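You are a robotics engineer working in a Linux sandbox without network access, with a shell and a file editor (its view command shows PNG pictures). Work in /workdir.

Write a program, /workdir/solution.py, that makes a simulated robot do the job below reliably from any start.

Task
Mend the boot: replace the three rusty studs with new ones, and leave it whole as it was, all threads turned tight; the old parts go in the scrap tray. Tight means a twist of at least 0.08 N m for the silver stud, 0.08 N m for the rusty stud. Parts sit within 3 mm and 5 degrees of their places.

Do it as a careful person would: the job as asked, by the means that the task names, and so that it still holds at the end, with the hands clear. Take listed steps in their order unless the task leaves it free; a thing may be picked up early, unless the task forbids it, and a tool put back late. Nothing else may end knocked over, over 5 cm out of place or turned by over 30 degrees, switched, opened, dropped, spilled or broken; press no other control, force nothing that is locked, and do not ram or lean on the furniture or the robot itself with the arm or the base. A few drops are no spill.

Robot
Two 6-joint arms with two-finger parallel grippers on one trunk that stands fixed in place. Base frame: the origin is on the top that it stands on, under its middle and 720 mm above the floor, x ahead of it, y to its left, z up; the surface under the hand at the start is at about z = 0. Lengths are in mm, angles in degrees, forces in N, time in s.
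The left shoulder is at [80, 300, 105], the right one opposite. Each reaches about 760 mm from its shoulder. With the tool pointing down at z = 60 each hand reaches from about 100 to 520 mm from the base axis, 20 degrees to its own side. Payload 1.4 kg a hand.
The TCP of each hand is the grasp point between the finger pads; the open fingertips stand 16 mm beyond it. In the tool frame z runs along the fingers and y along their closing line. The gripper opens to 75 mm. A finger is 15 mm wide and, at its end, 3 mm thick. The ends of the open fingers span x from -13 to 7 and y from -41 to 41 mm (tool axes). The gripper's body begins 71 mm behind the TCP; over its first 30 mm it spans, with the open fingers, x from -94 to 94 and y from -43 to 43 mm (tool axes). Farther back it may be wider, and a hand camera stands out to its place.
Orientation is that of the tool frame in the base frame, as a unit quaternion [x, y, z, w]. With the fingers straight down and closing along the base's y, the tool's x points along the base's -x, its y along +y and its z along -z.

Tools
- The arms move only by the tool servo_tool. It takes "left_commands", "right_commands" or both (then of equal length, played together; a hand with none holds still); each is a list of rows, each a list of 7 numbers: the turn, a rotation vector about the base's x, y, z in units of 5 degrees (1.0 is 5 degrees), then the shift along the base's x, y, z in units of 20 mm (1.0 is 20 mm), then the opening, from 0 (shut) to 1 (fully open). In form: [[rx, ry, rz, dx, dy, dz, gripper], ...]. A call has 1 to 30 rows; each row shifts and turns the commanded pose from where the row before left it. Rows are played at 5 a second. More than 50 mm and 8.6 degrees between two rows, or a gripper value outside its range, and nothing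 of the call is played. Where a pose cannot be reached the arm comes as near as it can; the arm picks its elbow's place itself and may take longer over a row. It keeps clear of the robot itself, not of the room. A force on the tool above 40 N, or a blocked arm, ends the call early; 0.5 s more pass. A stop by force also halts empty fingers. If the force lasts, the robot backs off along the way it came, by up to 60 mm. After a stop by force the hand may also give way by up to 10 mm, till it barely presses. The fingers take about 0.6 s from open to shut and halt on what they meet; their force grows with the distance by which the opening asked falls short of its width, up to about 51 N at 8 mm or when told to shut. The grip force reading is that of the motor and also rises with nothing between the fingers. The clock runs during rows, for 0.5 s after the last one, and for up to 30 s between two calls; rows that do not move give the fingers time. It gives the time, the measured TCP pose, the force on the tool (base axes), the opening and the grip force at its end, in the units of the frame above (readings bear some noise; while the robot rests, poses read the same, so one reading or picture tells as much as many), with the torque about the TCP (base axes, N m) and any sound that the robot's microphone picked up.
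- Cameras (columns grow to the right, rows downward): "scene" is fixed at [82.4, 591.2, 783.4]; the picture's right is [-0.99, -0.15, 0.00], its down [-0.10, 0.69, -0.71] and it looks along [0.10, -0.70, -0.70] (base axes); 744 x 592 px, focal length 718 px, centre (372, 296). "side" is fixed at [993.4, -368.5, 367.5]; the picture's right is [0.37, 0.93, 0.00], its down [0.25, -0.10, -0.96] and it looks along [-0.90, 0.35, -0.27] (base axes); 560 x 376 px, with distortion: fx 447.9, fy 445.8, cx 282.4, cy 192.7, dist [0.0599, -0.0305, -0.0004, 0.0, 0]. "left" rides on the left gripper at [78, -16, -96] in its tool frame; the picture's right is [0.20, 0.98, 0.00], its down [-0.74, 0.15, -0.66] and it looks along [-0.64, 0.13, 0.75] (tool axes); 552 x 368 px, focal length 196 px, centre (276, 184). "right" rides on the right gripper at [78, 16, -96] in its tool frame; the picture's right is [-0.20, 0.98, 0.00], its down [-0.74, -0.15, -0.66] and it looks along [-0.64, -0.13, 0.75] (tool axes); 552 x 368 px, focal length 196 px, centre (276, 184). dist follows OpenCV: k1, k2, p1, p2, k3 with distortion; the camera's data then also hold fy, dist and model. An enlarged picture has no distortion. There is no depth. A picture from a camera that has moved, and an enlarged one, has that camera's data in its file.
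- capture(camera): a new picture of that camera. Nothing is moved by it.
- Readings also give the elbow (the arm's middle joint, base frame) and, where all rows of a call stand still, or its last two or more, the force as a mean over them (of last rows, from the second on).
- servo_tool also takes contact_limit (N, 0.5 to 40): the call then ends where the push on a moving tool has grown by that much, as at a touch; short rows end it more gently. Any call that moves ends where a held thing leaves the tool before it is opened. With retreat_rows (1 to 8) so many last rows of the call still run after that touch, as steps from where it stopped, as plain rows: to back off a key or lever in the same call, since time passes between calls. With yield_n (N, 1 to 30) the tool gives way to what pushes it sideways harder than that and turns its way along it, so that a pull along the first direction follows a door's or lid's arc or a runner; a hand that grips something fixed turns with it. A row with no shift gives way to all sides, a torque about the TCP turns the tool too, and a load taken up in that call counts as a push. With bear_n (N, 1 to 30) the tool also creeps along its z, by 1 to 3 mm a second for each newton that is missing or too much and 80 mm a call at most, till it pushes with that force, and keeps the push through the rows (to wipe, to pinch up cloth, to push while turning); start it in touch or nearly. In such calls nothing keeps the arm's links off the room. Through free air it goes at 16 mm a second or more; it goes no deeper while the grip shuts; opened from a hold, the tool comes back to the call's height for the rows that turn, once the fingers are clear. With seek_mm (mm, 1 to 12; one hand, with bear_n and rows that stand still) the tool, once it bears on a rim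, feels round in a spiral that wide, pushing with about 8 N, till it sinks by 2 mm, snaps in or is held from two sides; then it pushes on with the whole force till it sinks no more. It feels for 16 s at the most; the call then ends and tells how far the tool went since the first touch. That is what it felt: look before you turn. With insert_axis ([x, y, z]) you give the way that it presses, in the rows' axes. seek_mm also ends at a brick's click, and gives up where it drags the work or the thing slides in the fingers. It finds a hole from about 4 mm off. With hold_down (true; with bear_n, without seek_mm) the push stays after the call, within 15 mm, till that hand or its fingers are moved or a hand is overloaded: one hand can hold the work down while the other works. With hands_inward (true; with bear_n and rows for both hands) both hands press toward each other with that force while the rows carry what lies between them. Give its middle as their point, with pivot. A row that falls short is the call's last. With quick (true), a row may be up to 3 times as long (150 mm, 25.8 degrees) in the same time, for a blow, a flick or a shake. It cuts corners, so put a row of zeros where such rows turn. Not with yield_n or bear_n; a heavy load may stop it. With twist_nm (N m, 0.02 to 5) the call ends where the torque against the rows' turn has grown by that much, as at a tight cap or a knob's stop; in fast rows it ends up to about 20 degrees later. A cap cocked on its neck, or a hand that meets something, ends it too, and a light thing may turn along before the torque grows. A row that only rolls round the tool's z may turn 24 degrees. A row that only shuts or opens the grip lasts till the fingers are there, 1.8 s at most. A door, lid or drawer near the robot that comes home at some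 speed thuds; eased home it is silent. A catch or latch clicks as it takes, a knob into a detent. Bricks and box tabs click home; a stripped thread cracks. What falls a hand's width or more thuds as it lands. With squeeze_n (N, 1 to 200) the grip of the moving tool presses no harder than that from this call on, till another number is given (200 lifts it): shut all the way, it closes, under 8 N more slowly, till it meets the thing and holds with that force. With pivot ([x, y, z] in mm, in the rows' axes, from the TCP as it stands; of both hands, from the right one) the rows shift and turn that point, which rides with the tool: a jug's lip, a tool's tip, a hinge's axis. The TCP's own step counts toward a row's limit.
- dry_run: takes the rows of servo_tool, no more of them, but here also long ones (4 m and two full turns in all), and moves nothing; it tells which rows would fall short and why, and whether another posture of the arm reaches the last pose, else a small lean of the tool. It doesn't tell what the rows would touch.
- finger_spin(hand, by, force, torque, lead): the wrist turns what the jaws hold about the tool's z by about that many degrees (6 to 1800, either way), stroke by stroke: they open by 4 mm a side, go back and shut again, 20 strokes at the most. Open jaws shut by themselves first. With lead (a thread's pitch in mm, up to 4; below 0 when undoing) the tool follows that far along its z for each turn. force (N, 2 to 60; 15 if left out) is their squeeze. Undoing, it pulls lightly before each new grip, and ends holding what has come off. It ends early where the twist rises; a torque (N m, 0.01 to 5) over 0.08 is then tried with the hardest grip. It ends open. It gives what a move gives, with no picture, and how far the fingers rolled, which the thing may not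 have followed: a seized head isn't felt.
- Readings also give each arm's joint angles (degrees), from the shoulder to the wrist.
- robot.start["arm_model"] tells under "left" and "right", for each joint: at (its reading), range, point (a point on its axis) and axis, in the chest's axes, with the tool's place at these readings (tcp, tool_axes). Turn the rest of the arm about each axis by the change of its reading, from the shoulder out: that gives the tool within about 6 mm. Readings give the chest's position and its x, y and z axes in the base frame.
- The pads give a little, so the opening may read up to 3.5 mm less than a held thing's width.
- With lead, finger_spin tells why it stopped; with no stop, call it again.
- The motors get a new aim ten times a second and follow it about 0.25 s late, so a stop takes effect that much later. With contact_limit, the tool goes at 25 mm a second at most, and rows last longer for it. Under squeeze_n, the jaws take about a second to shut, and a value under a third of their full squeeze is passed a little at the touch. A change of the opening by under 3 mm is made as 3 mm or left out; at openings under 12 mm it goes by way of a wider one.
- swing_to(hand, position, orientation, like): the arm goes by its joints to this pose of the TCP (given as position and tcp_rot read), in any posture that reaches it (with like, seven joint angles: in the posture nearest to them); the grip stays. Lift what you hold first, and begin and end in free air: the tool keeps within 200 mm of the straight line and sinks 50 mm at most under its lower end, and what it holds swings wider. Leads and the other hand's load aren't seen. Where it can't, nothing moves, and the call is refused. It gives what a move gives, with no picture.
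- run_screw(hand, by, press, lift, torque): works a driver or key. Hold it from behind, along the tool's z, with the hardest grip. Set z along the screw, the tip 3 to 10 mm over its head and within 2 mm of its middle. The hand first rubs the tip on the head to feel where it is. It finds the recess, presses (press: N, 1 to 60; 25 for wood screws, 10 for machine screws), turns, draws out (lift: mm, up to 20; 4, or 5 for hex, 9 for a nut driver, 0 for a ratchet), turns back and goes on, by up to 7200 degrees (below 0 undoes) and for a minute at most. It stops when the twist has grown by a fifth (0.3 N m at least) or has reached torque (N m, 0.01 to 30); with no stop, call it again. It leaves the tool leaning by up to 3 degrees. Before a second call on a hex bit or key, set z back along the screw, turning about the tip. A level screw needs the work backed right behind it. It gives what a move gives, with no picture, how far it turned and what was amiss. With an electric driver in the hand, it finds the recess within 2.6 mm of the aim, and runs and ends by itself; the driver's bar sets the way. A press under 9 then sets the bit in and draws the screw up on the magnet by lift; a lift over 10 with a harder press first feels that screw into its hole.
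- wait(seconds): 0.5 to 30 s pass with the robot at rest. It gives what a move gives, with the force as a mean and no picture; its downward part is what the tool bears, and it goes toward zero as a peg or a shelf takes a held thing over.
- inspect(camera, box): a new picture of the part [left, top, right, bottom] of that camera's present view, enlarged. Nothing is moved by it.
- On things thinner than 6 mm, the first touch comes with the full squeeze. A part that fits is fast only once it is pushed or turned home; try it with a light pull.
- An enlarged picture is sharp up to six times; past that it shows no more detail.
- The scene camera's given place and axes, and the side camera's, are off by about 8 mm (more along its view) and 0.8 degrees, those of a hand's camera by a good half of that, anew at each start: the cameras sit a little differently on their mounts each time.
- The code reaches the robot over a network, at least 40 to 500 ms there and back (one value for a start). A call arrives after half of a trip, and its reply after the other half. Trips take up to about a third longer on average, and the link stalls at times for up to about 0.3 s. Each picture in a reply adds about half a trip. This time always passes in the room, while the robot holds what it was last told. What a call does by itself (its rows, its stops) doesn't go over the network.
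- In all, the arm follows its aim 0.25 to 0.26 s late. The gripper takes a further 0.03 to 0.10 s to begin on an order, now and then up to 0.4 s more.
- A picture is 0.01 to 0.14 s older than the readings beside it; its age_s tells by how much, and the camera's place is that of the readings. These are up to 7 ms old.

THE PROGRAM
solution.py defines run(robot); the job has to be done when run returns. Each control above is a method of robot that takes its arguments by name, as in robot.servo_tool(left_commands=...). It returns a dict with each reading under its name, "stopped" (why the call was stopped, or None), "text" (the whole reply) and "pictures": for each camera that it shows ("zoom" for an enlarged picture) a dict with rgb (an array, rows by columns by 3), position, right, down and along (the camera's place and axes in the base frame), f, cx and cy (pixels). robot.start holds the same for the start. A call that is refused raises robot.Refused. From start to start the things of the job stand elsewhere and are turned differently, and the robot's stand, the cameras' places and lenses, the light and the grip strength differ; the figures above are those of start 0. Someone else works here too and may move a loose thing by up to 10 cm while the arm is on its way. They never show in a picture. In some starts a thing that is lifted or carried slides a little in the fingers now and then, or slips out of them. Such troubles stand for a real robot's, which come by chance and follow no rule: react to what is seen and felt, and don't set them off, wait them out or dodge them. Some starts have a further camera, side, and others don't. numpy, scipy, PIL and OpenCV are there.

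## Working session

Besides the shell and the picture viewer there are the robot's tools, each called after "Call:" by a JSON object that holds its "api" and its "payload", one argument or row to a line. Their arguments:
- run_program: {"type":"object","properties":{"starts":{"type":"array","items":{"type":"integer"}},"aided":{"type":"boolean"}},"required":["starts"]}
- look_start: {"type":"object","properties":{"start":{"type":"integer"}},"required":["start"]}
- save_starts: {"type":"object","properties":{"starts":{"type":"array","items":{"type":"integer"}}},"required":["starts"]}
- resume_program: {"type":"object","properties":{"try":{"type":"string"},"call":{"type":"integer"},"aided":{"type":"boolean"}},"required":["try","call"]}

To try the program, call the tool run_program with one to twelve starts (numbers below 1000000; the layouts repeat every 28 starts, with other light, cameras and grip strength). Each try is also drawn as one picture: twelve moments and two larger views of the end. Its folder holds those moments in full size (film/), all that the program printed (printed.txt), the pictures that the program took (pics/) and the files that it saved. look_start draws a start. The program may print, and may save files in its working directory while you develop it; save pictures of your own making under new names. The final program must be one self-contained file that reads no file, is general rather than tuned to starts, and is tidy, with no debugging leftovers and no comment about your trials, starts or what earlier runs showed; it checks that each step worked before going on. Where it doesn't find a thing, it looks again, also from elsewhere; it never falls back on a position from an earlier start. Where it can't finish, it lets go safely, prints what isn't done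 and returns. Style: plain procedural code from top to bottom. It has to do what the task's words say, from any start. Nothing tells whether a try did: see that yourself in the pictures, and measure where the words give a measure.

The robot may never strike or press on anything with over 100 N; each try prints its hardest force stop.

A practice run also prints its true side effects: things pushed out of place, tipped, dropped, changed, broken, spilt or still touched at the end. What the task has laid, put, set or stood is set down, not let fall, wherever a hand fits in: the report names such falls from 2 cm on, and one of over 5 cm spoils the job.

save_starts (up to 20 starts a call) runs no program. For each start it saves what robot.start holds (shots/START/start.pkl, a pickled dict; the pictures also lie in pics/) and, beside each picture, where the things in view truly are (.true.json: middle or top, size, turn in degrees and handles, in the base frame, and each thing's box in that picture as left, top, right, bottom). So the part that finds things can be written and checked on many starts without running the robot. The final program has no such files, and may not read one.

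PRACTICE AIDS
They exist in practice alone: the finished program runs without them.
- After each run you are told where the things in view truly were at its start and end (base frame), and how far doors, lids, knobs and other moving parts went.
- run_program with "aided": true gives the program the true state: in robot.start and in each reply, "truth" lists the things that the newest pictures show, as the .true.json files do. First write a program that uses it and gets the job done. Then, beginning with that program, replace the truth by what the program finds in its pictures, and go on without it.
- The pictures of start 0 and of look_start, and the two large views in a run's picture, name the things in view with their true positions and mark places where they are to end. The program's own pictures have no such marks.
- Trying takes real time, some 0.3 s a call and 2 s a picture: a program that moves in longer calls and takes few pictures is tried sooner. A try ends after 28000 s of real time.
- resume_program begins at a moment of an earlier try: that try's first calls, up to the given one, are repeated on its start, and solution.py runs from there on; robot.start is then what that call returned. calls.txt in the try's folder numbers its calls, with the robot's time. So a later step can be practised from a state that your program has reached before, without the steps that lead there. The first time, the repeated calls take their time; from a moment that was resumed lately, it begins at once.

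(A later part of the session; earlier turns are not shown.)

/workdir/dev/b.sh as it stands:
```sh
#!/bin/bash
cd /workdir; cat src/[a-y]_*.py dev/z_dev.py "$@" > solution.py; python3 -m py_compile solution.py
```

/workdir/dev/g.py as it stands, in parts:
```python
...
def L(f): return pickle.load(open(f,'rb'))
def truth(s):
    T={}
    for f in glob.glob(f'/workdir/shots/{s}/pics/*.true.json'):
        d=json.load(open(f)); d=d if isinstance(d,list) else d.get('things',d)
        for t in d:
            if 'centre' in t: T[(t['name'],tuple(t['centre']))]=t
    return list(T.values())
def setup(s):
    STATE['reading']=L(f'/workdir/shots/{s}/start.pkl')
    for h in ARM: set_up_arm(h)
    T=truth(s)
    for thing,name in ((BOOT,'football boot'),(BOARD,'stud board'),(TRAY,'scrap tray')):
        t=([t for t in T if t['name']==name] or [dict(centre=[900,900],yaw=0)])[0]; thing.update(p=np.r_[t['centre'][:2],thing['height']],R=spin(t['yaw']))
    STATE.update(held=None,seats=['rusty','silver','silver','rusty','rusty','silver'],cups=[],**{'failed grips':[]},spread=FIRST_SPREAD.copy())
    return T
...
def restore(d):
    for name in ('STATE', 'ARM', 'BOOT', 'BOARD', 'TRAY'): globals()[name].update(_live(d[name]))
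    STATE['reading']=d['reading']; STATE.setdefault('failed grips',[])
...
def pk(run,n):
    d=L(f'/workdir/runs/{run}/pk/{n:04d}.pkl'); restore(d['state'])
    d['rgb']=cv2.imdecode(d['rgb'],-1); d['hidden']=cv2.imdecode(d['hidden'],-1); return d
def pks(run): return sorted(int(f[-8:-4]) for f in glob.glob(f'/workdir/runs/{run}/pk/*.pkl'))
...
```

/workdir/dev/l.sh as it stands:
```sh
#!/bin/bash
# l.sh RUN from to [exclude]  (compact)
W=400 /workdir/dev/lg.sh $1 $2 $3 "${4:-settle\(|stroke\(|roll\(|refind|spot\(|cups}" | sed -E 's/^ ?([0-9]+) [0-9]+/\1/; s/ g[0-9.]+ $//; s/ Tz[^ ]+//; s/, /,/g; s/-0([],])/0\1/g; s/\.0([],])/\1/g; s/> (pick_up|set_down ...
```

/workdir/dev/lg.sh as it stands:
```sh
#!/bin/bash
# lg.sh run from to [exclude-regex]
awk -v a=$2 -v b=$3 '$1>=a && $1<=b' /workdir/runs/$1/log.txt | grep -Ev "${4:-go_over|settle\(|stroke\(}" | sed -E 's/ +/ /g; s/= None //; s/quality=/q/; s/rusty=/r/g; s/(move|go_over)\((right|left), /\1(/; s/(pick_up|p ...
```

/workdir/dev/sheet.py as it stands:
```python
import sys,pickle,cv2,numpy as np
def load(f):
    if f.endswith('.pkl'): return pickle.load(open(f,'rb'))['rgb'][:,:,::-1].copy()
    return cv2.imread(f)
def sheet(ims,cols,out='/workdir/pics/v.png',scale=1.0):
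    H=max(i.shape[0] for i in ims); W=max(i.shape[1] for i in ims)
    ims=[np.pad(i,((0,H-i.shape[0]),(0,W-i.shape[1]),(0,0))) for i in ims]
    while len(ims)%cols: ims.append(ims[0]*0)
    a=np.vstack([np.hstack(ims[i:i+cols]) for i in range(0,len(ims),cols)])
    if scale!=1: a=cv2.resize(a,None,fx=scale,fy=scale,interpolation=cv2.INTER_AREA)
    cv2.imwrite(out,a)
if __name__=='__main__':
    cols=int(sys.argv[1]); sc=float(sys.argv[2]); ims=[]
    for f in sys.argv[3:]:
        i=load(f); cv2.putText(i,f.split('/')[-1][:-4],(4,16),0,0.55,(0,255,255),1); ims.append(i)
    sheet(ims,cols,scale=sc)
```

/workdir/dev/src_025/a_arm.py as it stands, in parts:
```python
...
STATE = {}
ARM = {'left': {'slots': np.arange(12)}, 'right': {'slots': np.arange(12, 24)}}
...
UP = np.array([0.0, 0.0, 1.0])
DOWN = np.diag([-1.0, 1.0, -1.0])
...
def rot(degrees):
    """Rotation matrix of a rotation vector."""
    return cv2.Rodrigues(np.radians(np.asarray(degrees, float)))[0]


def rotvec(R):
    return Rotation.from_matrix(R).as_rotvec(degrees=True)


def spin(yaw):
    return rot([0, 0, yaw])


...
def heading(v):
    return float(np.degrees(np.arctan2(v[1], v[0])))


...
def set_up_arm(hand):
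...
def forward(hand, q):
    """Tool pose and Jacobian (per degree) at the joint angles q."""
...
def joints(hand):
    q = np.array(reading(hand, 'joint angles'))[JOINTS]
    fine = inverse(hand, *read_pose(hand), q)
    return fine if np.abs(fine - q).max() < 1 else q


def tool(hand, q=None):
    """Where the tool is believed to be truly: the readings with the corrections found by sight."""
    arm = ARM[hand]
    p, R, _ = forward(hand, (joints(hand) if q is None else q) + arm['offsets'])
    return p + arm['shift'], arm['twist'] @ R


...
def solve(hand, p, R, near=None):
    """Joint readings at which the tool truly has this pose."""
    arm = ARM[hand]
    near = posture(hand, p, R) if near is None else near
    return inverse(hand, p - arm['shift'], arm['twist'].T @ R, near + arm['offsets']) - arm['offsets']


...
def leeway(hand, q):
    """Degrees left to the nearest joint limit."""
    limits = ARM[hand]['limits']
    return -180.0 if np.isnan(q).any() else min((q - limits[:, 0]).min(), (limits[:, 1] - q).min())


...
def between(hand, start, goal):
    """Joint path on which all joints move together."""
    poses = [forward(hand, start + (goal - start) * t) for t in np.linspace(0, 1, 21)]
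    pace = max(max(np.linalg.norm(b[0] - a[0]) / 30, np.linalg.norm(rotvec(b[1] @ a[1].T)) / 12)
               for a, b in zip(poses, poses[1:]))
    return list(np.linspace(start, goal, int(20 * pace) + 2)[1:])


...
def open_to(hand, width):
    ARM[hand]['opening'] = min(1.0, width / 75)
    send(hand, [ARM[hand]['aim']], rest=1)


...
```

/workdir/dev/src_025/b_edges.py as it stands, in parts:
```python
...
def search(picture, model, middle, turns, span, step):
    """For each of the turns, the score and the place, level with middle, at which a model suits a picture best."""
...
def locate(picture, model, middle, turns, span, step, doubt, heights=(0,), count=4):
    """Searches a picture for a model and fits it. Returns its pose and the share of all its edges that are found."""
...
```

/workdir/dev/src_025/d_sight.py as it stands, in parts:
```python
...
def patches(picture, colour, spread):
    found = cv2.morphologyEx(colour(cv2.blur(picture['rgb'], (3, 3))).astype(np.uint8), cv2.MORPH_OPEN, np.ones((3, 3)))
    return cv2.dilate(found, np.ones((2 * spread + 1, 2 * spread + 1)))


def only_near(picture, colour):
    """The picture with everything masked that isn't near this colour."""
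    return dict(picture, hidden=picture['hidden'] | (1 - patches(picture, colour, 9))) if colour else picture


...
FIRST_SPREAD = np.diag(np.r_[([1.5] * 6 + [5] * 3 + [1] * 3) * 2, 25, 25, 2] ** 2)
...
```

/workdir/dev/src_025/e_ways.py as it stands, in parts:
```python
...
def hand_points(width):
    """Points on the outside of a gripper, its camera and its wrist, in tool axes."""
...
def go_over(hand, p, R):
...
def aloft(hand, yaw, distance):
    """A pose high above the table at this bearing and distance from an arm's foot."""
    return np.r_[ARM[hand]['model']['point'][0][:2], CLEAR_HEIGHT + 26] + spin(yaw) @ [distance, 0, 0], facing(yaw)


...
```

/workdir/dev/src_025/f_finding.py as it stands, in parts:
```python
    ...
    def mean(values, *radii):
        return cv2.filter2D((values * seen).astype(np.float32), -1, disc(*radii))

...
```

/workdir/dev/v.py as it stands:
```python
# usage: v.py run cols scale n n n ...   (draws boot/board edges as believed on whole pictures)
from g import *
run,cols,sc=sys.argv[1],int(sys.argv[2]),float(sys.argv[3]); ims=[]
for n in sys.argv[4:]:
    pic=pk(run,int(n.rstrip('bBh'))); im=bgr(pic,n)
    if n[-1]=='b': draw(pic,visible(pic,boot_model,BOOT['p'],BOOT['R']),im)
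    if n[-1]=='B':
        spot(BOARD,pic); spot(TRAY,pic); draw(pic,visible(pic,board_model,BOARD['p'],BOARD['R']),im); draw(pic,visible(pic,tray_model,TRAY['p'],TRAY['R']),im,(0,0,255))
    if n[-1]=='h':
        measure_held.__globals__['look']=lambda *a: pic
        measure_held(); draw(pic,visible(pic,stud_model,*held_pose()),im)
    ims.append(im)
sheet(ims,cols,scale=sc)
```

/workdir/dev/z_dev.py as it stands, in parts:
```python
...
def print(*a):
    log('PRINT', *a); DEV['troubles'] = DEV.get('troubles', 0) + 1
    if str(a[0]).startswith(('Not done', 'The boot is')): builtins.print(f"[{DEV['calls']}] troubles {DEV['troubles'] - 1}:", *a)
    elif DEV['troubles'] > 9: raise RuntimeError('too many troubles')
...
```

```bash
cd /workdir; grep -h "ODD" runs/025_start67/log.txt | head -1 | cut -c1-330; W=210 dev/l.sh 025_start67 334 350 "settle\(|ODD" | cut -c1-250 | head -30; echo; grep -h "ODD" runs/025_start79/log.txt | cut -c1-330; W=210 dev/l.sh 025_start79 320 366 "settle\(|ODD|refind|spot\(" | cut -c1-220 | head -60
```

```text
 343    662     ODD ["right hand out of reach, approached as far as the arm can: row 3 (row 3: the arm would meet the robot's body; short by 8.0 mm and 0.0 degrees)"]
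334 move([345.2,-351.1,27.9],<y-83 z[0.05,-0.42,-0.91]>) -> r [344.5,-350.5,27.2] <y-82 z[0.05,-0.42,-0.91]> F[0.7,0.7,0.9] w38.9
335 move([345.2,-351.1,13.9],<y-83 z[0.05,-0.42,-0.91]>) -> r [345.8,-352,15.7] <y-83 z[0.06,-0.42,-0.9]> F[1.4,0,1.8] w38.9
336 shut(right,25) = 23.80 -> r [344.5,-353.1,13.3] <y-83 z[0.05,-0.42,-0.91]> F[-1.3,0.6,3.1] w23.8
337 move([344.5,-353.1,37.3],<y-83 z[0.05,-0.42,-0.91]>) -> r [345.9,-353.8,37.2] <y-83 z[0.05,-0.42,-0.9]> F[-0.7,0.1,-1.3] w23.8
338 measure_held() = pic ([1.9,1.6,8.6],<y-254 z[0.22,-0.97,-0.12]>) world ([347.7,-355.5,28.6],<y-187 z[-0.99,0.13,0.01]>)TRUE silver [341,-364,32] yaw-99.0 tilt90 z[24,41] 
338 plan_standing(0) 
338 > lay_down()
339 go_over([197.9,-324.3,181],<y-10 z[0,0,-1]>) -> r [200.4,-326.6,181.4] <y-10 z[0.26,-0.04,-0.97]> F[0.5,0.3,2.1] w23.8
340 spot(board,pic) = True [373.6,-238.1,8] 
340 spot(scrap tray,pic) = True [430.2,-158.3,30] 
341 measure_held() = pic ([0.7,1.7,10.4],<y-256 z[0.2,-0.98,-0.08]>) world ([202.7,-325.2,171.2],<y-113 z[-0.39,-0.92,0.02]>)TRUE silver [195,-331,174] yaw-27.0 tilt85 z[163,185] 
341 plan_laying(list18,([111.2,-529.8,13],[340.7,-591.3,13],[247.7,-594.3,13],[108.2,-502.8,13],[255.2,-250.8,13],[271.7,-253.8,13],[316.7,-324.3,13],[403.7,-40.8,13])) = ([154.5,-466.1,18.5],<y-187 z[0.24,-0.1
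342 go_over([154.5,-466.1,53.5],<y-187 z[0.24,-0.1,-0.97]>) -> r [152.9,-463.9,52.1] <y-187 z[0.24,-0.1,-0.97]> F[-0.2,0.4,2.3] w23.8
342 > set_down
344 PRINT put_in: the right hand could not go where it was sent
344 > put_in(0)
344 plan_standing(0) 
344 > lay_down()
345 go_over([197.9,-324.3,181],<y-10 z[0,0,-1]>) -> r [197.4,-322.6,180.4] <y-10 z[0.23,-0.02,-0.97]> F[-0.1,0,-0.9] w23.8
346 spot(board,pic) = True [379.7,-240.6,8] 
346 spot(scrap tray,pic) = True [428.8,-158.9,30] 
347 measure_held() = pic ([0.7,1.7,10.5],<y-256 z[0.2,-0.98,-0.08]>) world ([199.4,-321,170.1],<y-113 z[-0.38,-0.92,0.01]>)TRUE silver [192,-327,173] yaw-27.0 tilt85 z[161,184] 
347 plan_laying(list21,([111.5,-530.6,13],[342.5,-590.6,13],[108.5,-505.1,13],[249.5,-596.6,13],[404,-43.1,13],[255.5,-253.1,13],[270.5,-254.6,13],[248,-533.6,13])) = ([154.5,-466.1,18.5],<y-187 z[0.24,-0.1,-0.
348 go_over([154.5,-466.1,53.5],<y-187 z[0.24,-0.1,-0.97]>) -> r [155.1,-465.2,55.2] <y-187 z[0.23,-0.1,-0.97]> F[-0.5,0.2,2.2] w23.8
348 > set_down
350 PRINT put_in: the right hand could not go where it was sent
350 > put_in(0)
350 plan_standing(0) 
350 > lay_down()

 330    545    ODD ["right hand out of reach, approached as far as the arm can: row 4 (row 4: the arm would meet the robot's body; short by 3.0 mm and 0.0 degrees)"]
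1497   2227    ODD ["right hand out of reach, approached as far as the arm can: row 11 (row 11: the arm would meet the robot's body; short by 27.0 mm and 3.0 degrees)"]
320 lying_stud = {p=[126.2,-416.5,9.1] R=<y-157 z[-0.92,-0.4,-0.06]> q0.61 high=0.35 rFalse} TRUE silver [140,-414,9] yaw-65.0 tilt90 z[0,17] 
320 < lay_down = {p=[126.2,-416.5,9.1] R=<y-157 z[-0.92,-0.4,-0.06]> rFalse laid=True q0.61 high=0.35 drift=[0,0,0.3]} 
320 > pick_up
320 plan_grip = ([118.4,-419.8,18.3],<y-157 z[0.57,0.24,-0.79]>,31.00) 
322 go_over([118.4,-419.8,58.3],<y-157 z[0.57,0.24,-0.79]>) -> r [117.1,-417.7,58.7] <y-157 z[0.57,0.24,-0.79]> F[0.2,0,0.9] w29.4
323 lying_stud = {p=[129.9,-417,14.5] R=<y-156 z[-0.91,-0.41,-0.04]> q0.51 high=5.82 rFalse} TRUE silver [140,-414,9] yaw-65.0 tilt90 z[0,17] cpu2
323 plan_grip = ([122.2,-420.5,23.7],<y-156 z[0.56,0.25,-0.79]>,31.00) 
324 move([122.2,-420.5,43.7],<y-156 z[0.56,0.25,-0.79]>) -> r [122.3,-418.8,42.3] <y-156 z[0.57,0.25,-0.78]> F[-0.8,0.6,2.4] w29.4
325 lying_stud = {p=[129.9,-417,14.9] R=<y-156 z[-0.91,-0.41,-0.06]> q0.55 high=6.12 rFalse} TRUE silver [140,-414,9] yaw-65.0 tilt90 z[0,17] 
325 plan_grip = ([122.2,-420.4,24.1],<y-156 z[0.56,0.25,-0.79]>,31.00) 
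327 move([122.2,-420.4,38.1],<y-156 z[0.56,0.25,-0.79]>) -> r [122.4,-419.5,36.4] <y-156 z[0.56,0.26,-0.78]> F[-1.3,0,1.2] w29.4
331 PRINT put_in: the right hand could not go where it was sent
331 > put_in(0)
331 > find_loose()
332 go_over([200,-300,181],<y0 z[0,0,-1]>) -> r [205.5,-297.4,180.1] <y-0 z[0.09,0.01,-1]> F[-1.2,-1.3,-1] w29.4
333 cups ([298,-474.9,94.5])
334 lying_stud = {p=[129.7,-414.7,8.9] R=<y-156 z[-0.91,-0.4,0]> q0.53 high=0.36 rFalse} TRUE silver [140,-414,9] yaw-65.0 tilt90 z[0,17] 
335 go_over([119.3,-397.6,181],<y-59 z[0,0,-1]>) -> r [122.5,-400.3,182.3] <y-57 z[0.09,-0.14,-0.99]> F[-0.1,0.9,-0.6] w29.4
336 cups ([299,-477.8,97.7])
337 lying_stud = {p=[131.3,-417.2,10.2] R=<y-157 z[-0.92,-0.39,0]> q0.49 high=1.67 rFalse} TRUE silver [140,-414,9] yaw-65.0 tilt90 z[0,17] 
337 < find_loose = {p=[131.3,-417.2,10.2] R=<y-157 z[-0.92,-0.39,0]> q0.49 high=1.67 rFalse drift=[0,0,1.7]} 
337 > pick_up
337 plan_grip = ([130.4,-417.6,21.2],<y23 z[0,0,-1]>,31) 
339 go_over([130.4,-417.6,61.2],<y23 z[0,0,-1]>) -> r [128.5,-417.1,61.1] <y22 z[-0.01,0.01,-1]> F[1.3,0.7,1.4] w29.4
340 lying_stud = {p=[125.6,-416.6,9.4] R=<y-158 z[-0.92,-0.38,-0.05]> q0.59 high=0.71 rFalse} TRUE silver [140,-414,9] yaw-65.0 tilt90 z[0,17] 
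340 plan_grip = ([124.7,-417,20.2],<y22 z[0,0,-1]>,31) 
341 move([124.7,-417,40.2],<y22 z[0,0,-1]>) -> r [125.5,-418.7,41.2] <y22 z[0,-0.01,-1]> F[0,-0.9,1.6] w29.4
342 lying_stud = {p=[125.3,-417.1,9.6] R=<y-158 z[-0.92,-0.38,-0.04]> q0.62 high=0.93 rFalse} TRUE silver [140,-414,9] yaw-65.0 tilt90 z[0,17] 
342 plan_grip = ([124.3,-417.5,20.4],<y22 z[0,0,-1]>,31) 
344 move([124.3,-417.5,34.4],<y22 z[0,0,-1]>) -> r [123.2,-416.4,33.1] <y23 z[-0.01,0.01,-1]> F[1.2,-0.4,0.1] w29.4
346 move([124.3,-417.5,20.4],<y22 z[0,0,-1]>) -> r [124.4,-417.8,19.7] <y22 z[0,0,-1]> F[0.3,1.2,0.6] w29.4
347 shut(right,25) = 18.40 -> r [124.3,-417.5,19.1] <y23 z[-0.01,0,-1]> F[0.3,-0.8,0.8] w18.4
348 move([124.3,-417.5,43.1],<y22 z[0,0,-1]>) -> r [126.2,-418.7,43.2] <y22 z[0.01,-0.01,-1]> F[0.4,0,-1.4] w18.4
349 measure_held() = pic ([-0.5,0,9.7],<y-180 z[1,0,0.06]>) world ([126.8,-418.5,33.5],<y-158 z[-0.92,-0.38,-0.07]>)TRUE silver [143,-416,32] yaw-66.0 tilt91 z[24,41] 
349 plan_standing(0) 
349 > lay_down()
350 go_over([197.9,-324.3,181],<y-10 z[0,0,-1]>) -> r [195.5,-324.3,179.8] <y-10 z[0.07,-0.02,-1]> F[-0.7,0.3,-1.9] w18.4
351 cups ([297.9,-474.6,95.3])
352 measure_held() = pic ([-1.1,0.1,10.2],<y-181 z[1,-0.01,0.06]>) world ([197.3,-324.6,169.7],<y-190 z[-0.98,0.16,-0.14]>)TRUE silver [208,-322,170] yaw-99.0 tilt95 z[160,180] 
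352 plan_laying(([127.5,-416.9,0],[163.4,-386.8,0],[186.9,-253.8,0],[163.4,-213.2,0],[142.5,-442.9,0],[186.4,-406.1,0],[157.5,-468.9,0],[172.5,-494.9,0]),([232.4,-628,13],[202.4,-194.5,13],[239.9,-410.5,13],[89
353 go_over([127.6,-416.9,54],<y23 z[-0.11,-0.05,-0.99]>) -> r [126.7,-415.3,55] <y23 z[-0.11,-0.05,-0.99]> F[0,0.6,1.6] w18.4
353 > set_down
354 move([127.6,-416.9,27],<y23 z[-0.11,-0.05,-0.99]>) -> r [126.6,-417.1,25.6] <y23 z[-0.11,-0.05,-0.99]> F[0.7,0.4,1] w18.4
355 move([127.6,-416.9,22],<y23 z[-0.11,-0.05,-0.99]>) -> r [128.1,-416.3,21.7] <y23 z[-0.11,-0.04,-0.99]> F[0.5,-0.7,0.2] w18.4
356 move([127.6,-416.9,18.5],<y23 z[-0.11,-0.05,-0.99]>) -> r [127.7,-417.6,20] <y23 z[-0.11,-0.05,-0.99]> F[1.9,0.3,0.5] w18.4
357 move([127.6,-416.9,15],<y23 z[-0.11,-0.05,-0.99]>) -> r [128.2,-417.3,19.5] <y24 z[-0.11,-0.05,-0.99]> F[0.3,-0.4,7] w18.4
358 move([128.2,-417.3,18.5],<y23 z[-0.11,-0.05,-0.99]>) -> r [127.7,-417.5,19.5] <y23 z[-0.11,-0.05,-0.99]> F[-1.2,0.8,3.6] w18.4
360 move([127.5,-417.6,45.3],<y23 z[-0.11,-0.04,-0.99]>) -> r [130.4,-419.6,46.4] <y23 z[-0.1,-0.05,-0.99]> F[0.3,-0.5,-0.7] w29.4
360 < set_down = ([127.5,-417.4,9.2],<y-156 z[-0.91,-0.41,0.05]>) 
361 lying_stud = {p=[127,-417.6,10.3] R=<y-157 z[-0.92,-0.39,-0.04]> q0.57 high=1.58 rFalse} TRUE silver [144,-416,9] yaw-65.0 tilt90 z[0,17] 
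361 < lay_down = {p=[127,-417.6,10.3] R=<y-157 z[-0.92,-0.39,-0.04]> rFalse laid=True q0.57 high=1.58 drift=[0,0,1.6]} 
361 > pick_up
361 plan_grip = ([119.2,-420.9,19.5],<y-157 z[0.57,0.24,-0.79]>,31.00) 
363 go_over([119.2,-420.9,59.5],<y-157 z[0.57,0.24,-0.79]>) -> r [118.9,-419.4,57.9] <y-157 z[0.56,0.25,-0.79]> F[0.6,-0.5,0.9] w29.4
364 lying_stud = {p=[118.9,-399.7,16.7] R=<y73 z[0.29,0.88,0.38]> q0.26 high=7.16 rFalse} TRUE silver [133,-378,9] yaw-112.0 tilt91 z[0,18] cpu2
364 PRINT put_in: a stud is not where it was seen
364 > put_in(0)
364 > find_loose()
365 go_over([200,-300,181],<y0 z[0,0,-1]>) -> r [200.6,-298.3,181.8] <y-0 z[0.09,0.01,-1]> F[-1.3,-0.3,-1.8] w29.4
366 cups ([297.6,-474.9,95.3])
```

```bash
cd /workdir; W=190 dev/l.sh 025_start79 365 800 "settle\(|ODD|refind|spot\(|roll\(|stroke\(|move\(|shut\(|cups|measure_held|go_over" | grep -v "TRUE none" | cut -c1-170 | head -70
```

```text
367 lying_stud = {p=[196.7,-195.7,10.6] R=<y12 z[0.98,0.2,0.02]> q0.56 high=2.04 rFalse} TRUE silver [209,-191,9] yaw103.0 tilt90 z[0,17] 
370 lying_stud = {p=[195.2,-193.3,9.6] R=<y12 z[0.98,0.21,0.01]> q0.63 high=1.07 rFalse} TRUE silver [209,-191,9] yaw103.0 tilt90 z[0,17] 
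370 < find_loose = {p=[195.2,-193.3,9.6] R=<y12 z[0.98,0.21,0.01]> q0.63 high=1.07 rFalse drift=[0,0,1.1]} 
370 > pick_up
370 plan_grip = ([196.2,-192.9,20.6],<y-198 z[0,0,-1]>,35) 
373 lying_stud = {p=[195.5,-195.9,8.2] R=<y12 z[0.98,0.21,-0.02]> q0.50 high=-0.37 rFalse} TRUE silver [209,-191,9] yaw103.0 tilt90 z[0,17] 
373 plan_grip = ([196.6,-195.5,19.1],<y-198 z[0,0,-1]>,35) 
375 lying_stud = {p=[195.7,-197,8.5] R=<y12 z[0.98,0.21,-0.02]> q0.53 high=-0.03 rFalse} TRUE silver [209,-191,9] yaw103.0 tilt90 z[0,17] 
375 plan_grip = ([196.8,-196.6,19.5],<y-198 z[0,0,-1]>,35) 
383 plan_standing(0) 
383 > lay_down()
386 plan_laying(list9,([238.7,-405.6,13],[231.2,-624.6,13],[90.2,-545.1,13],[402.2,-62.1,13],[87.2,-518.1,13],[231.2,-555.6,13],[322.7,-618.6,13])) = ([125.2,-416.8,23.6]
387 > set_down
394 < set_down = ([125,-416.3,8.9],<y-144 z[-0.81,-0.59,0.05]>) 
395 lying_stud = {p=[125.6,-415.7,8.3] R=<y-146 z[-0.82,-0.57,-0.03]> q0.55 high=-0.31 rFalse} TRUE silver [141,-416,9] yaw-55.0 tilt90 z[0,17] 
395 < lay_down = {p=[125.6,-415.7,8.3] R=<y-146 z[-0.82,-0.57,-0.03]> rFalse laid=True q0.55 high=-0.31 drift=[0,0,-0.3]} 
395 > pick_up
395 plan_grip = ([118.6,-420.5,17.5],<y-146 z[0.51,0.35,-0.79]>,31.00) 
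398 lying_stud = {p=[129.8,-416.9,10] R=<y-146 z[-0.83,-0.56,-0.01]> q0.54 high=1.46 rFalse} TRUE silver [141,-416,9] yaw-55.0 tilt90 z[0,17] 
398 plan_grip = ([122.8,-421.7,19.2],<y-146 z[0.51,0.35,-0.79]>,31.00) 
400 lying_stud = {p=[129.9,-416.8,10.3] R=<y-146 z[-0.83,-0.56,0]> q0.48 high=1.75 rFalse} TRUE silver [141,-416,9] yaw-55.0 tilt90 z[0,17] 
400 plan_grip = ([122.9,-421.6,19.5],<y-146 z[0.51,0.34,-0.79]>,31.00) 
406 plan_standing(0) = <y80 z[0.14,0.79,-0.59]> 
406 > stand_in_hole(0)
410 plan_standing(0) = <y80 z[0.13,0.77,-0.62]> 
431 > screw_in(0)
431 > begin_strokes(0)
438 seated_stud(left,0,2.75) = {out=5.99 flats=51.44} TRUE silver [117,104,126] yaw173.0 tilt0 z[114,138] 
439 < begin_strokes = {hand=left k=0 lean=6 least=-185.77 greatest=14.23 merit=164.00 yaw=-85.77 out=5.99 flats=51.44} 
501 STOP stopped in row 17 (left hand): the torque grew by the amount asked; the commanded pose is now the measured one
501 > holds_twist(plan)
511 < holds_twist = True 
515 seated_stud(left,0,0.00) = {out=0.23 flats=61.59} TRUE silver [117,104,120] yaw-118.0 tilt0 z[108,133] 
515 > put_in(3)
515 > find_loose()
519 lying_stud = {p=[241,-413.7,8.3] R=<y79 z[0.2,0.98,0]> q0.54 high=-0.16 rFalse} TRUE silver [254,-410,9] yaw-10.0 tilt90 z[-4,21] 
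522 lying_stud = {p=[241.4,-414.8,10.5] R=<y79 z[0.18,0.98,0.01]> q0.56 high=1.94 rFalse} TRUE silver [254,-410,9] yaw-10.0 tilt90 z[-4,21] 
522 < find_loose = {p=[241.4,-414.8,10.5] R=<y79 z[0.18,0.98,0.01]> q0.56 high=1.94 rFalse drift=[0,0,1.9]} 
522 > pick_up
522 plan_grip = ([242.1,-411.3,22.3],<y79 z[-0.04,-0.2,-0.98]>,31) 
525 lying_stud = {p=[237.8,-416.1,6.5] R=<y79 z[0.19,0.98,0]> q0.59 high=-1.98 rFalse} TRUE silver [254,-410,9] yaw-10.0 tilt90 z[-4,21] 
525 plan_grip = ([238.4,-412.6,18.4],<y79 z[-0.04,-0.2,-0.98]>,31) 
527 lying_stud = {p=[235.9,-416.8,6.4] R=<y78 z[0.2,0.98,0]> q0.65 high=-2.12 rFalse} TRUE silver [254,-410,9] yaw-10.0 tilt90 z[-4,21] 
527 plan_grip = ([236.6,-413.4,18.3],<y78 z[-0.04,-0.2,-0.98]>,31) 
533 plan_standing(3) 
533 > lay_down()
536 plan_laying(list10,([230,-628.1,13],[89,-545.6,13],[401,-65.6,13],[86,-517.1,13],[380,-499.1,13],[228.5,-562.1,13])) = ([125,-418,19],<y-156 z[0.14,0.06,-0.99]>) 
537 > set_down
544 < set_down = ([128.5,-415.6,8.9],<y-156 z[-0.91,-0.41,0.05]>) 
545 lying_stud = {p=[129.4,-415,9.2] R=<y-155 z[-0.91,-0.42,-0.02]> q0.50 high=0.62 rFalse} TRUE silver [138,-413,9] yaw116.0 tilt90 z[-4,21] 
545 < lay_down = {p=[129.4,-415,9.2] R=<y-155 z[-0.91,-0.42,-0.02]> rFalse laid=True q0.50 high=0.62 drift=[0,0,0.6]} 
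545 > pick_up
545 plan_grip = ([128.4,-415.4,20.1],<y25 z[0,0,-1]>,31) 
548 lying_stud = {p=[124.5,-414.5,8.2] R=<y-157 z[-0.92,-0.4,-0.06]> q0.63 high=-0.57 rFalse} TRUE silver [138,-413,9] yaw116.0 tilt90 z[-4,21] 
548 plan_grip = ([123.6,-414.8,18.9],<y23 z[0,0,-1]>,31) 
550 lying_stud = {p=[123.5,-414.9,8.1] R=<y-156 z[-0.92,-0.4,-0.05]> q0.62 high=-0.59 rFalse} TRUE silver [138,-413,9] yaw116.0 tilt90 z[-4,21] 
550 plan_grip = ([122.6,-415.3,18.9],<y24 z[0,0,-1]>,31) 
558 plan_standing(3) 
558 > lay_down()
561 plan_laying(list10,([230.6,-626.5,13],[89.6,-544,13],[401.6,-65.5,13],[86.6,-512.5,13])) = ([127.5,-417,19.5],<y24 z[-0.1,-0.04,-0.99]>) 
562 > set_down
570 < set_down = ([128.7,-418.3,7.9],<y-156 z[-0.91,-0.41,0.05]>) 
571 lying_stud = {p=[127.6,-418.1,8.7] R=<y-157 z[-0.92,-0.39,-0.05]> q0.64 high=0.01 rFalse} TRUE silver [145,-417,9] yaw116.0 tilt90 z[-4,21] 
571 < lay_down = {p=[127.6,-418.1,8.7] R=<y-157 z[-0.92,-0.39,-0.05]> rFalse laid=True q0.64 high=0.01 drift=[0,0,0]} 
571 > pick_up
571 plan_grip = ([119.8,-421.4,17.9],<y-157 z[0.57,0.24,-0.79]>,31.00) 
574 lying_stud = {p=[134.5,-419.9,10.3] R=<y-155 z[-0.91,-0.42,0.07]> q0.42 high=1.48 rFalse} TRUE silver [145,-417,9] yaw116.0 tilt90 z[-4,21] cpu2
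574 plan_grip = ([126.8,-423.4,19.5],<y-155 z[0.56,0.26,-0.79]>,31.00) 
576 lying_stud = {p=[134.4,-419.3,10.8] R=<y-156 z[-0.91,-0.41,0]> q0.46 high=2.29 rFalse} TRUE silver [145,-417,9] yaw116.0 tilt90 z[-4,21] cpu2
576 plan_grip = ([126.7,-422.8,20],<y-156 z[0.56,0.25,-0.79]>,31.00) 
```

```bash
cd /workdir/dev; cat > t60.py <<'E'
from g import *
run=sys.argv[1]; a,b=int(sys.argv[2]),int(sys.argv[3]); last=None
for n in pks(run):
    if not a<=n<=b: continue
    d=L(f'/workdir/runs/{run}/pk/{n:04d}.pkl'); restore(d['state'])
    T=sorted(tuple(t['centre']) for t in d['truth'] or [] if t['name']=='silver stud' and t['centre'][2]<60 and t['centre'][0]<175)
    if T and T!=last: print(n,T,'tool',tool('right')[0]); last=T
E
python3 t60.py 025_start79 318 1621 | head -40; python3 v.py 025_start79 3 0.75 361 364 366 >/dev/null
```

```text
320 [(140.0, -414.0, 9.0)] tool [ 124.71 -417.24   46.08]
349 [(143.0, -416.0, 32.0)] tool [ 126.2  -418.7    43.15]
361 [(144.0, -416.0, 9.0)] tool [ 130.41 -419.55   46.4 ]
364 [(133.0, -378.0, 9.0)] tool [ 118.87 -419.45   57.9 ]
366 [(119.0, -330.0, 9.0)] tool [ 200.64 -298.29  181.77]
395 [(119.0, -330.0, 9.0), (141.0, -416.0, 9.0)] tool [ 122.72 -417.23   50.57]
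406 [(119.0, -330.0, 9.0), (139.0, -418.0, 33.0)] tool [ 121.91 -422.85   43.65]
409 [(119.0, -330.0, 9.0)] tool [107.75  80.79 183.08]
545 [(119.0, -330.0, 9.0), (138.0, -413.0, 9.0)] tool [ 128.16 -415.39   44.78]
558 [(119.0, -330.0, 9.0), (141.0, -415.0, 33.0)] tool [ 123.55 -416.86   42.97]
560 [(119.0, -330.0, 9.0)] tool [ 198.39 -325.6   179.82]
571 [(119.0, -330.0, 9.0), (145.0, -417.0, 9.0)] tool [ 130.37 -422.4    43.97]
582 [(119.0, -330.0, 9.0), (144.0, -420.0, 33.0)] tool [ 127.11 -425.07   45.55]
585 [(119.0, -330.0, 9.0)] tool [194.91 -14.71 180.66]
```

View /workdir/pics/v.png

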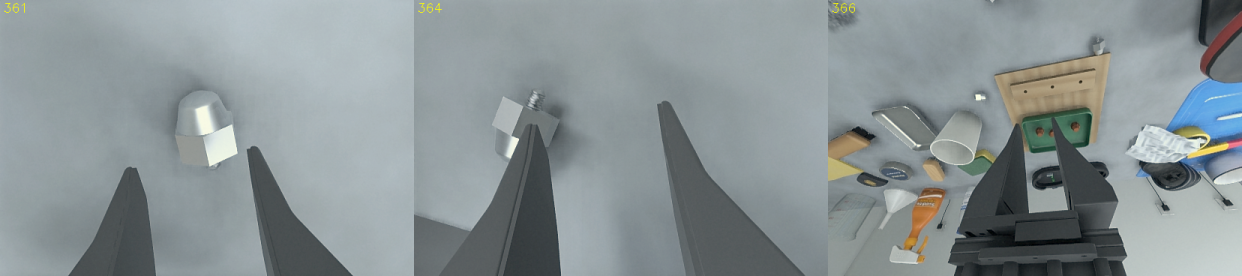

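```bash
cd /workdir/dev; cat > t61.py <<'E'
from g import *
import re
for s in (81,68,64,58,59,79,60,62,63,65,66,67):
    run=f'025_start{s}'; out=[]
    T=[t for t in truth(s%28) if t['name']=='stud board']
    for f in sorted(glob.glob(f'/workdir/runs/{run}/st/*.pkl'))[1::6]:
        d=L(f); b=d['BOARD']
        if 'p' in b: out.append(f"{b['p'][0]:.0f},{b['p'][1]:.0f},{heading(b['R'][:,0]):.0f}")
    print(s,[(t['centre'][:2],t['yaw']) for t in T],' '.join(out[:7]))
E
python3 t61.py; grep -h "plan_laying" ../runs/025_start*/log.txt | sed -E 's/.*= \((\[[^]]*\]).*/\1/' | tr '\n' ' '
```

```text
81 [] 336,-464,-90 336,-464,-90 343,-464,-91 333,-462,-91
68 [([386.0, -288.0], -99.0)] 386,-300,-100 386,-300,-100 377,-297,-101 383,-290,-101 379,-293,-101 378,-294,-99
64 [([335.0, -255.0], -90.0)] 336,-255,-90 336,-255,-90 342,-248,-91 343,-250,-90 345,-250,-90 345,-249,-91
58 [([334.0, -263.0], -87.0)] 326,-267,-85 326,-267,-85 325,-263,-87 321,-261,-87 321,-260,-87 318,-260,-87 318,-261,-87
59 [([390.0, -237.0], -88.0)] 395,-238,91 395,-238,91 395,-236,92 398,-239,92 398,-237,92
79 [([332.0, -270.0], -91.0)] 329,-274,89 329,-274,89 323,-276,88 323,-274,88 323,-273,88 324,-274,88 323,-275,89
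60 [([335.0, -255.0], -90.0)] 337,-258,-90 337,-258,-90 334,-257,-91 340,-258,-91 339,-259,-91 337,-256,-91
62 [([388.0, -220.0], -81.0)] 387,-221,99 387,-221,99 385,-215,100 388,-219,99 385,-216,100 386,-217,99
63 [([348.0, -265.0], -90.0)] 346,-263,-90 346,-263,-90 345,-267,-91 346,-269,-91 347,-268,-92 346,-269,-91 347,-270,-92
65 [([373.0, -232.0], -97.0)] 365,-235,-97 365,-235,-97 362,-231,-98 362,-232,-98 360,-234,-98 363,-233,-98
66 [([288.0, -250.0], -95.0)] 276,-246,-96 276,-246,-96 274,-251,-96 268,-257,-96 266,-256,-96 269,-254,-96
67 [([372.0, -254.0], -102.0)] 389,-246,-101 389,-246,-101 389,-246,-101 371,-239,-101 373,-237,-100
[253.0,-243.6,39.7] [249.0,-329.2,41.0] [251.6,-326.1,38.1] [248.8,-326.1,37.1] [250.6,-324.8,35.1] [164.8,-384.5,19.9] [164.3,-385.4,18.8] [241.6,-235.2,21.9] [265.9,-197.1,37.6] [264.4,-279.4,36.5] [265.8,-282.2,36.9] [264.1,-280.9,38.1] [225.8,-300.1,22.3] [163.4,-387.8,20.5] [160.9,-390.5,21.5] [268.7,-326.4,37.2] [272.2,-330.0,38.9] [267.2,-332.7,34.9] [275.2,-325.4,35.0] [273.3,-292.7,35.9] [267.3,-273.0,36.1] [270.8,-189.7,39.2] [271.8,-272.6,37.1] [282.7,-281.4,37.5] [280.6,-279.8,37.6] [281.3,-280.4,38.5] [198.8,-218.2,36.0] [197.5,-219.6,37.7] [202.6,-185.5,36.9] [202.2,-222.6,35.1] [154.5,-466.1,18.5] [154.5,-466.1,18.5] [154.5,-466.0,18.3] [154.5,-466.0,18.3] [154.4,-466.0,18.3] [154.5,-466.0,18.3] [154.2,-465.9,18.5] [154.4,-465.9,18.4] [154.2,-465.9,18.5] [154.6,-466.0,18.5] [322.7,-217.0,35.6] [221.0,-306.9,18.3] [125.1,-418.5,18.9] [224.7,-300.2,18.3] [298.3,-296.5,37.5] [125.3,-418.0,20.3] [127.6,-416.9,19.0] [125.2,-416.8,23.6] [125.0,-418.0,19.0] [127.5,-417.0,19.5] [164.8,-383.3,18.9] 
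```

```bash
cd /workdir/dev; cat > t62.py <<'E'
from g import *
for s in [int(a) for a in sys.argv[1:]]:
    run=f'025_start{s}'; out=[]
    T=[t for t in truth(s%28) if t['name']=='stud board']; yaw=T[0]['yaw'] if T else -90
    for n in pks(run):
        d=L(f'/workdir/runs/{run}/pk/{n:04d}.pkl')
        if d['hand']!='right' or d['f']>300 : continue
        d=pk(run,n)
        if tool('right')[0][2]<165 or tool('right')[0][1]>-150: continue
        c=T[0]['centre'] if T else [335,-464]
        pic=only_near(d,is_tan); pic['hidden']|=patches(pic,is_green,4)
        q=[]
        for f in (0,180):
            p,R,qq=locate(pic,board_model,np.r_[c[:2],8.],[spin(yaw+f+a) for a in range(-8,9,4)],60,2.5,(20,20,4,1.5,1.5,10),(-8,0,8),2); q.append(qq)
        out.append(f'{n}:{q[0]:.2f}/{q[1]:.2f}')
        if len(out)>13: break
    print(s,' '.join(out),flush=True)
E
(OMP_NUM_THREADS=1 python3 t62.py 59 79 62 81 68 64 > /tmp/a.txt 2>&1 &  OMP_NUM_THREADS=1 python3 t62.py 58 60 63 65 66 67 > /tmp/b.txt 2>&1; wait); sleep 5; cat /tmp/a.txt /tmp/b.txt | cut -c1-260
```

```text
59 12:0.57/0.64 14:0.57/0.63 15:0.57/0.64 113:0.40/0.42 127:0.40/0.39 221:0.42/0.41 235:0.41/0.40 299:0.40/0.39 313:0.41/0.40 315:0.59/0.65 318:0.54/0.61 332:0.57/0.60 485:0.59/0.65 488:0.62/0.48
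79 10:0.69/0.62 12:0.69/0.63 13:0.69/0.62 121:0.43/0.49 134:0.41/0.44 202:0.41/0.42 215:0.40/0.45 278:0.41/0.38 291:0.41/0.43 293:0.67/0.60 310:0.67/0.60 333:0.67/0.61 336:0.47/0.44 351:0.67/0.60
62 10:0.60/0.65 12:0.57/0.65 13:0.58/0.65 120:0.42/0.42 134:0.42/0.40 242:0.41/0.40 255:0.41/0.39 324:0.42/0.39 338:0.41/0.39 340:0.60/0.66 358:0.59/0.60 500:0.58/0.66 503:0.66/0.62 519:0.54/0.59
81 6:0.33/0.33 8:0.47/0.47 10:0.63/0.58 12:0.64/0.58 13:0.63/0.58 101:0.47/0.46 114:0.52/0.46 182:0.54/0.47 195:0.52/0.45 197:0.33/0.33 282:0.53/0.46 295:0.52/0.46 297:0.55/0.54 300:0.52/0.51
68 12:0.57/0.60 14:0.57/0.61 15:0.57/0.60 124:0.40/0.47 138:0.39/0.41 280:0.41/0.40 293:0.40/0.41 361:0.39/0.41 375:0.41/0.41 377:0.54/0.59 380:0.57/0.66 394:0.59/0.61 418:0.61/0.61 442:0.60/0.60
64 8:0.69/0.63 10:0.69/0.63 11:0.69/0.63 113:0.42/0.48 127:0.37/0.41 281:0.41/0.41 295:0.38/0.41 418:0.39/0.43 432:0.39/0.40 434:0.67/0.63 437:0.65/0.51 451:0.63/0.58 603:0.65/0.62 608:0.66/0.63
58 8:0.70/0.55 10:0.69/0.54 11:0.69/0.54 111:0.37/0.28 124:0.38/0.29 215:0.38/0.29 228:0.38/0.28 290:0.38/0.29 303:0.37/0.28 305:0.65/0.51 310:0.63/0.49 324:0.64/0.48 454:0.68/0.54 461:0.60/0.51
60 12:0.70/0.61 14:0.69/0.61 15:0.69/0.61 111:0.43/0.38 125:0.42/0.34 228:0.43/0.36 241:0.43/0.36 325:0.42/0.34 339:0.42/0.35 341:0.69/0.60 344:0.67/0.62 359:0.66/0.54 502:0.69/0.60 505:0.54/0.36
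63 12:0.68/0.63 14:0.68/0.64 15:0.68/0.64 115:0.40/0.40 129:0.42/0.39 236:0.38/0.41 250:0.41/0.42 336:0.40/0.41 351:0.39/0.41 353:0.65/0.61 356:0.64/0.65 371:0.63/0.60 510:0.65/0.62 530:0.63/0.60
65 12:0.65/0.63 14:0.65/0.64 15:0.65/0.64 116:0.40/0.42 130:0.41/0.43 216:0.42/0.42 229:0.40/0.42 291:0.41/0.42 305:0.40/0.42 307:0.69/0.66 310:0.66/0.52 324:0.65/0.62 459:0.69/0.66 477:0.66/0.62
66 12:0.64/0.53 14:0.68/0.56 15:0.68/0.61 109:0.39/0.40 122:0.38/0.43 208:0.39/0.36 221:0.41/0.43 284:0.39/0.38 297:0.40/0.41 299:0.66/0.56 302:0.47/0.40 316:0.67/0.51 454:0.67/0.58 471:0.66/0.50
67 10:0.57/0.52 12:0.58/0.52 13:0.58/0.52 112:0.36/0.27 125:0.35/0.26 209:0.35/0.26 222:0.38/0.27 306:0.35/0.26 320:0.35/0.26 322:0.58/0.53 326:0.64/0.32 340:0.60/0.49 346:0.57/0.46 352:0.59/0.47
```

```bash
cd /workdir; cat > dev/e19.py <<'E'


def main(robot):
    import re
    STATE.update({'robot': robot, 'reading': robot.start, 'seats': ['unknown'] * 6, 'spread': FIRST_SPREAD.copy(), 'held': None, 'cups': []})
    for hand in ARM: set_up_arm(hand)
    go_over('right', *aloft('right', -20, 200))
    open_to('right', 31)
    rng = np.random.default_rng(1); out = []
    p0, R0 = ARM['right']['aim']
    while len(out) < 900:
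        b, r = rng.uniform(-75, 75), rng.uniform(70, 240)
        yaw = b + rng.uniform(-170, 170); lean = rng.choice([0, -15, -38, -46, 15, 25]); side = rng.choice([0, 0, 15, -15])
        R = spin(yaw) @ rot([side, -lean, 0]) @ DOWN
        p = np.r_[60, -300, 0] + spin(b) @ [r, 0, 0]
        qs = [solve('right', p + UP * z, R) for z in (100, 10)]
        if min(leeway('right', q) for q in qs) < 1.5: continue
        path = between('right', joints('right'), qs[0])
        path = [path[i] for i in np.unique(np.linspace(0, len(path) - 1, 12).round().astype(int))]
        aims = [(p0, R0)] + [forward('right', q)[:2] for q in path] + [(p + UP * z, R) for z in range(90, 5, -10)]
        rows = [np.r_[rotvec(b_[1] @ a[1].T) / 5, (b_[0] - a[0]) / 20, 0.41].tolist() for a, b_ in zip(aims, aims[1:])]
        try: t = robot.dry_run(right_commands=rows)['text']
        except robot.Refused as e: t = 'REFUSED ' + str(e)
        out.append(dict(p=p, R=R, n=len(path), text=t, b=b, r=r, yaw=yaw, lean=lean, side=side))
    pickle.dump(out, open('probe.pkl', 'wb'))
E
dev/b.sh dev/e19.py
```

```text
(no output)
```

Call:
{"api": "run_program", "payload": {
  "starts": [0],
  "aided": true
}}

```text
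start 0: the program ran to its end; ended at 67 s after 902 calls; force stops 0; side effects: none; picture: runs/026_start0/film.png
truly, at the start (base frame, mm): football boot middle [147.0, 11.0, 57.0], turned -83.0 degrees; silver stud middle [266.0, -432.0, 9.0], turned 24.0 degrees; silver stud middle [157.0, 112.0, 120.0], turned -83.0 degrees; silver stud middle [120.0, -17.0, 120.0], turned -83.0 degrees; silver stud middle [200.0, -413.0, 9.0], turned -180.0 degrees; silver stud middle [264.0, -169.0, 9.0], turned 124.0 degrees; silver stud middle [183.0, -66.0, 120.0], turned -83.0 degrees; rusty stud middle [114.0, 106.0, 120.0], turned -83.0 degrees; rusty stud middle [180.0, -9.0, 120.0], turned -83.0 degrees; rusty stud middle [131.0, -73.0, 120.0], turned -83.0 degrees; scrap tray top [375.0, -305.0, 12.0], turned -90.0 degrees; black right sandal middle [416.0, 310.0, 40.0], turned 136.0 degrees; scrap tray middle [375.0, -305.0, 19.0], turned -90.0 degrees; stud board middle [335.0, -305.0, 9.0], turned -90.0 degrees; pale blue toothbrush middle [415.0, 141.0, 7.0], turned 95.0 degrees; steel pump dish middle [630.0, 292.0, 95.0], slid to -0.0 (shut 0.0, open 6.0)
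truly, at the end (base frame, mm): football boot middle [147.0, 11.0, 57.0], turned -83.0 degrees; silver stud middle [266.0, -432.0, 9.0], turned 24.0 degrees; silver stud middle [157.0, 112.0, 120.0], turned -83.0 degrees; silver stud middle [120.0, -17.0, 120.0], turned -83.0 degrees; silver stud middle [200.0, -413.0, 9.0], turned -180.0 degrees; silver stud middle [264.0, -169.0, 9.0], turned 124.0 degrees; silver stud middle [183.0, -66.0, 120.0], turned -83.0 degrees; rusty stud middle [114.0, 106.0, 120.0], turned -83.0 degrees; rusty stud middle [180.0, -9.0, 120.0], turned -83.0 degrees; rusty stud middle [131.0, -73.0, 120.0], turned -83.0 degrees; scrap tray top [375.0, -305.0, 12.0], turned -90.0 degrees; black right sandal middle [416.0, 310.0, 40.0], turned 136.0 degrees; pale blue toothbrush middle [415.0, 141.0, 7.0], turned 95.0 degrees; stud board middle [335.0, -305.0, 9.0], turned -90.0 degrees; cream brush cup middle [310.0, -520.0, 48.0], turned -90.0 degrees; scrap tray middle [375.0, -305.0, 19.0], turned -90.0 degrees
truly, parts that move: steel pump dish slides from 0 (shut) to 6 (open) mm: -0 at the start, -0 to -0 on the way, -0 at the end
```

```bash
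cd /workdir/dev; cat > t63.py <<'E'
from g import *
import re,collections
setup(0)
P=L('/workdir/runs/026_start0/probe.pkl')
c=collections.Counter(re.sub(r'[-0-9.]+','N',d['text'])[:150] for d in P)
for k,v in c.most_common(6): print(v,k)
print([d['text'] for d in P if 'body' in d['text']][3][:900])
E
python3 t63.py
```

```text
628 every row is in reach
79 right hand would fall short: row N, N, N, N, N, N, N, N, N, N (row N: the arm would meet the robot's body; short by N mm and N degrees; no clear postu
37 right hand would fall short: row N, N, N, N, N, N, N (row N: the arm would meet the robot's body; short by N mm and N degrees; no clear posture reache
26 right hand would fall short: row N, N, N, N, N, N, N, N, N (row N: the arm would meet the robot's body; short by N mm and N degrees; no clear posture 
24 right hand would fall short: row N, N, N, N, N, N, N, N (row N: the arm would meet the robot's body; short by N mm and N degrees; no clear posture rea
22 right hand would fall short: row N, N, N, N, N, N, N, N, N, N, N (row N: the arm would meet the robot's body; short by N mm and N degrees; no clear po
right hand would fall short: row 10, 11, 12, 13, 14, 15, 16, 17, 18, 19 (row 10: the arm would meet the robot's body; short by 20.0 mm and 7.0 degrees; no clear posture reaches the last pose from here; it does with the tool turned by [-26.0, -4.0, -14.0] degrees about the base axes)
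```

```bash
cd /workdir/dev; cat > t63.py <<'E'
from g import *
import re,collections
import matplotlib
E
python3 t63.py 2>&1 | tail -1; cat > t63.py <<'E'
from g import *
import re,collections
setup(0)
P=L('/workdir/runs/026_start0/probe.pkl')
S=[]
for d in P:
    m=re.search(r'short: row ([0-9, ]+) \(',d['text']); bad=set(int(x) for x in m.group(1).split(',')) if m else set()
    if m and 'body' not in d['text']: print(d['text'][:160]); continue
    if 'REFUSED' in d['text']: continue
    for i,z in enumerate(range(100,5,-10)):
        S.append((d['p']+UP*z,d['R'],d['n']+i in bad,d))
print(len(S),sum(s[2] for s in S))
pickle.dump(S,open('probe_s.pkl','wb'))
pts=hand_points(31)
y=np.array([s[2] for s in S])
W=np.array([s[0]+pts@s[1].T for s in S])
rad=np.hypot(W[...,0]-60,W[...,1]+300)
for top in (60,100,140,170,220,300):
    g_=np.maximum(rad,0)+np.maximum(W[...,2]-top,0); f=g_.min(axis=1)
    print(top,'bad pct',np.percentile(f[y],[5,50,90,99,100]),'good pct',np.percentile(f[~y],[0,1,5,10]))
r=np.array([s[3]['r'] for s in S]); rel=np.array([abs(s[3]['yaw']-s[3]['b']) for s in S])
for lo in range(70,240,20):
    print(lo,[f"{y[(r>lo)&(r<lo+20)&(rel>a)&(rel<a+30)].mean():.2f}" for a in range(0,170,30)])
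E
python3 t63.py 2>&1 | tail -30
```

```text
ModuleNotFoundError: No module named 'matplotlib'
/workdir/dev/t63.py:23: RuntimeWarning: Mean of empty slice.
  print(lo,[f"{y[(r>lo)&(r<lo+20)&(rel>a)&(rel<a+30)].mean():.2f}" for a in range(0,170,30)])
numpy/_core/_methods.py:144: RuntimeWarning: invalid value encountered in scalar divide
  ret = ret.dtype.type(ret / rcount)
9000 2088
60 bad pct [ 35.    72.22  98.92 164.46 213.29] good pct [29.08 69.42 86.09 97.13]
100 bad pct [ 11.71  53.16  78.01 164.46 200.35] good pct [24.83 52.32 71.69 80.27]
140 bad pct [  3.89  37.69  64.29 153.96 199.47] good pct [ 2.55 30.61 59.68 68.51]
170 bad pct [  2.46  32.17  61.79 150.53 197.32] good pct [ 2.46 21.61 50.35 61.8 ]
220 bad pct [  1.97  29.11  61.35 150.53 193.24] good pct [ 1.3  13.75 44.16 59.58]
300 bad pct [  1.93  27.98  61.35 150.53 193.24] good pct [ 1.3  13.12 42.79 55.96]
70 ['0.91', '0.94', '0.94', 'nan', 'nan', 'nan']
90 ['0.70', '0.47', '0.75', '0.82', '1.00', 'nan']
110 ['0.71', '0.42', '0.41', '0.31', '0.86', 'nan']
130 ['0.60', '0.11', '0.02', '0.09', '0.70', '1.00']
150 ['0.22', '0.03', '0.01', '0.02', '0.42', '1.00']
170 ['0.15', '0.07', '0.03', '0.00', '0.13', '1.00']
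190 ['0.09', '0.00', '0.00', '0.00', '0.07', '0.00']
210 ['0.00', '0.00', '0.02', '0.00', '0.00', '0.00']
230 ['0.00', '0.00', '0.03', '0.00', '0.00', 'nan']
```

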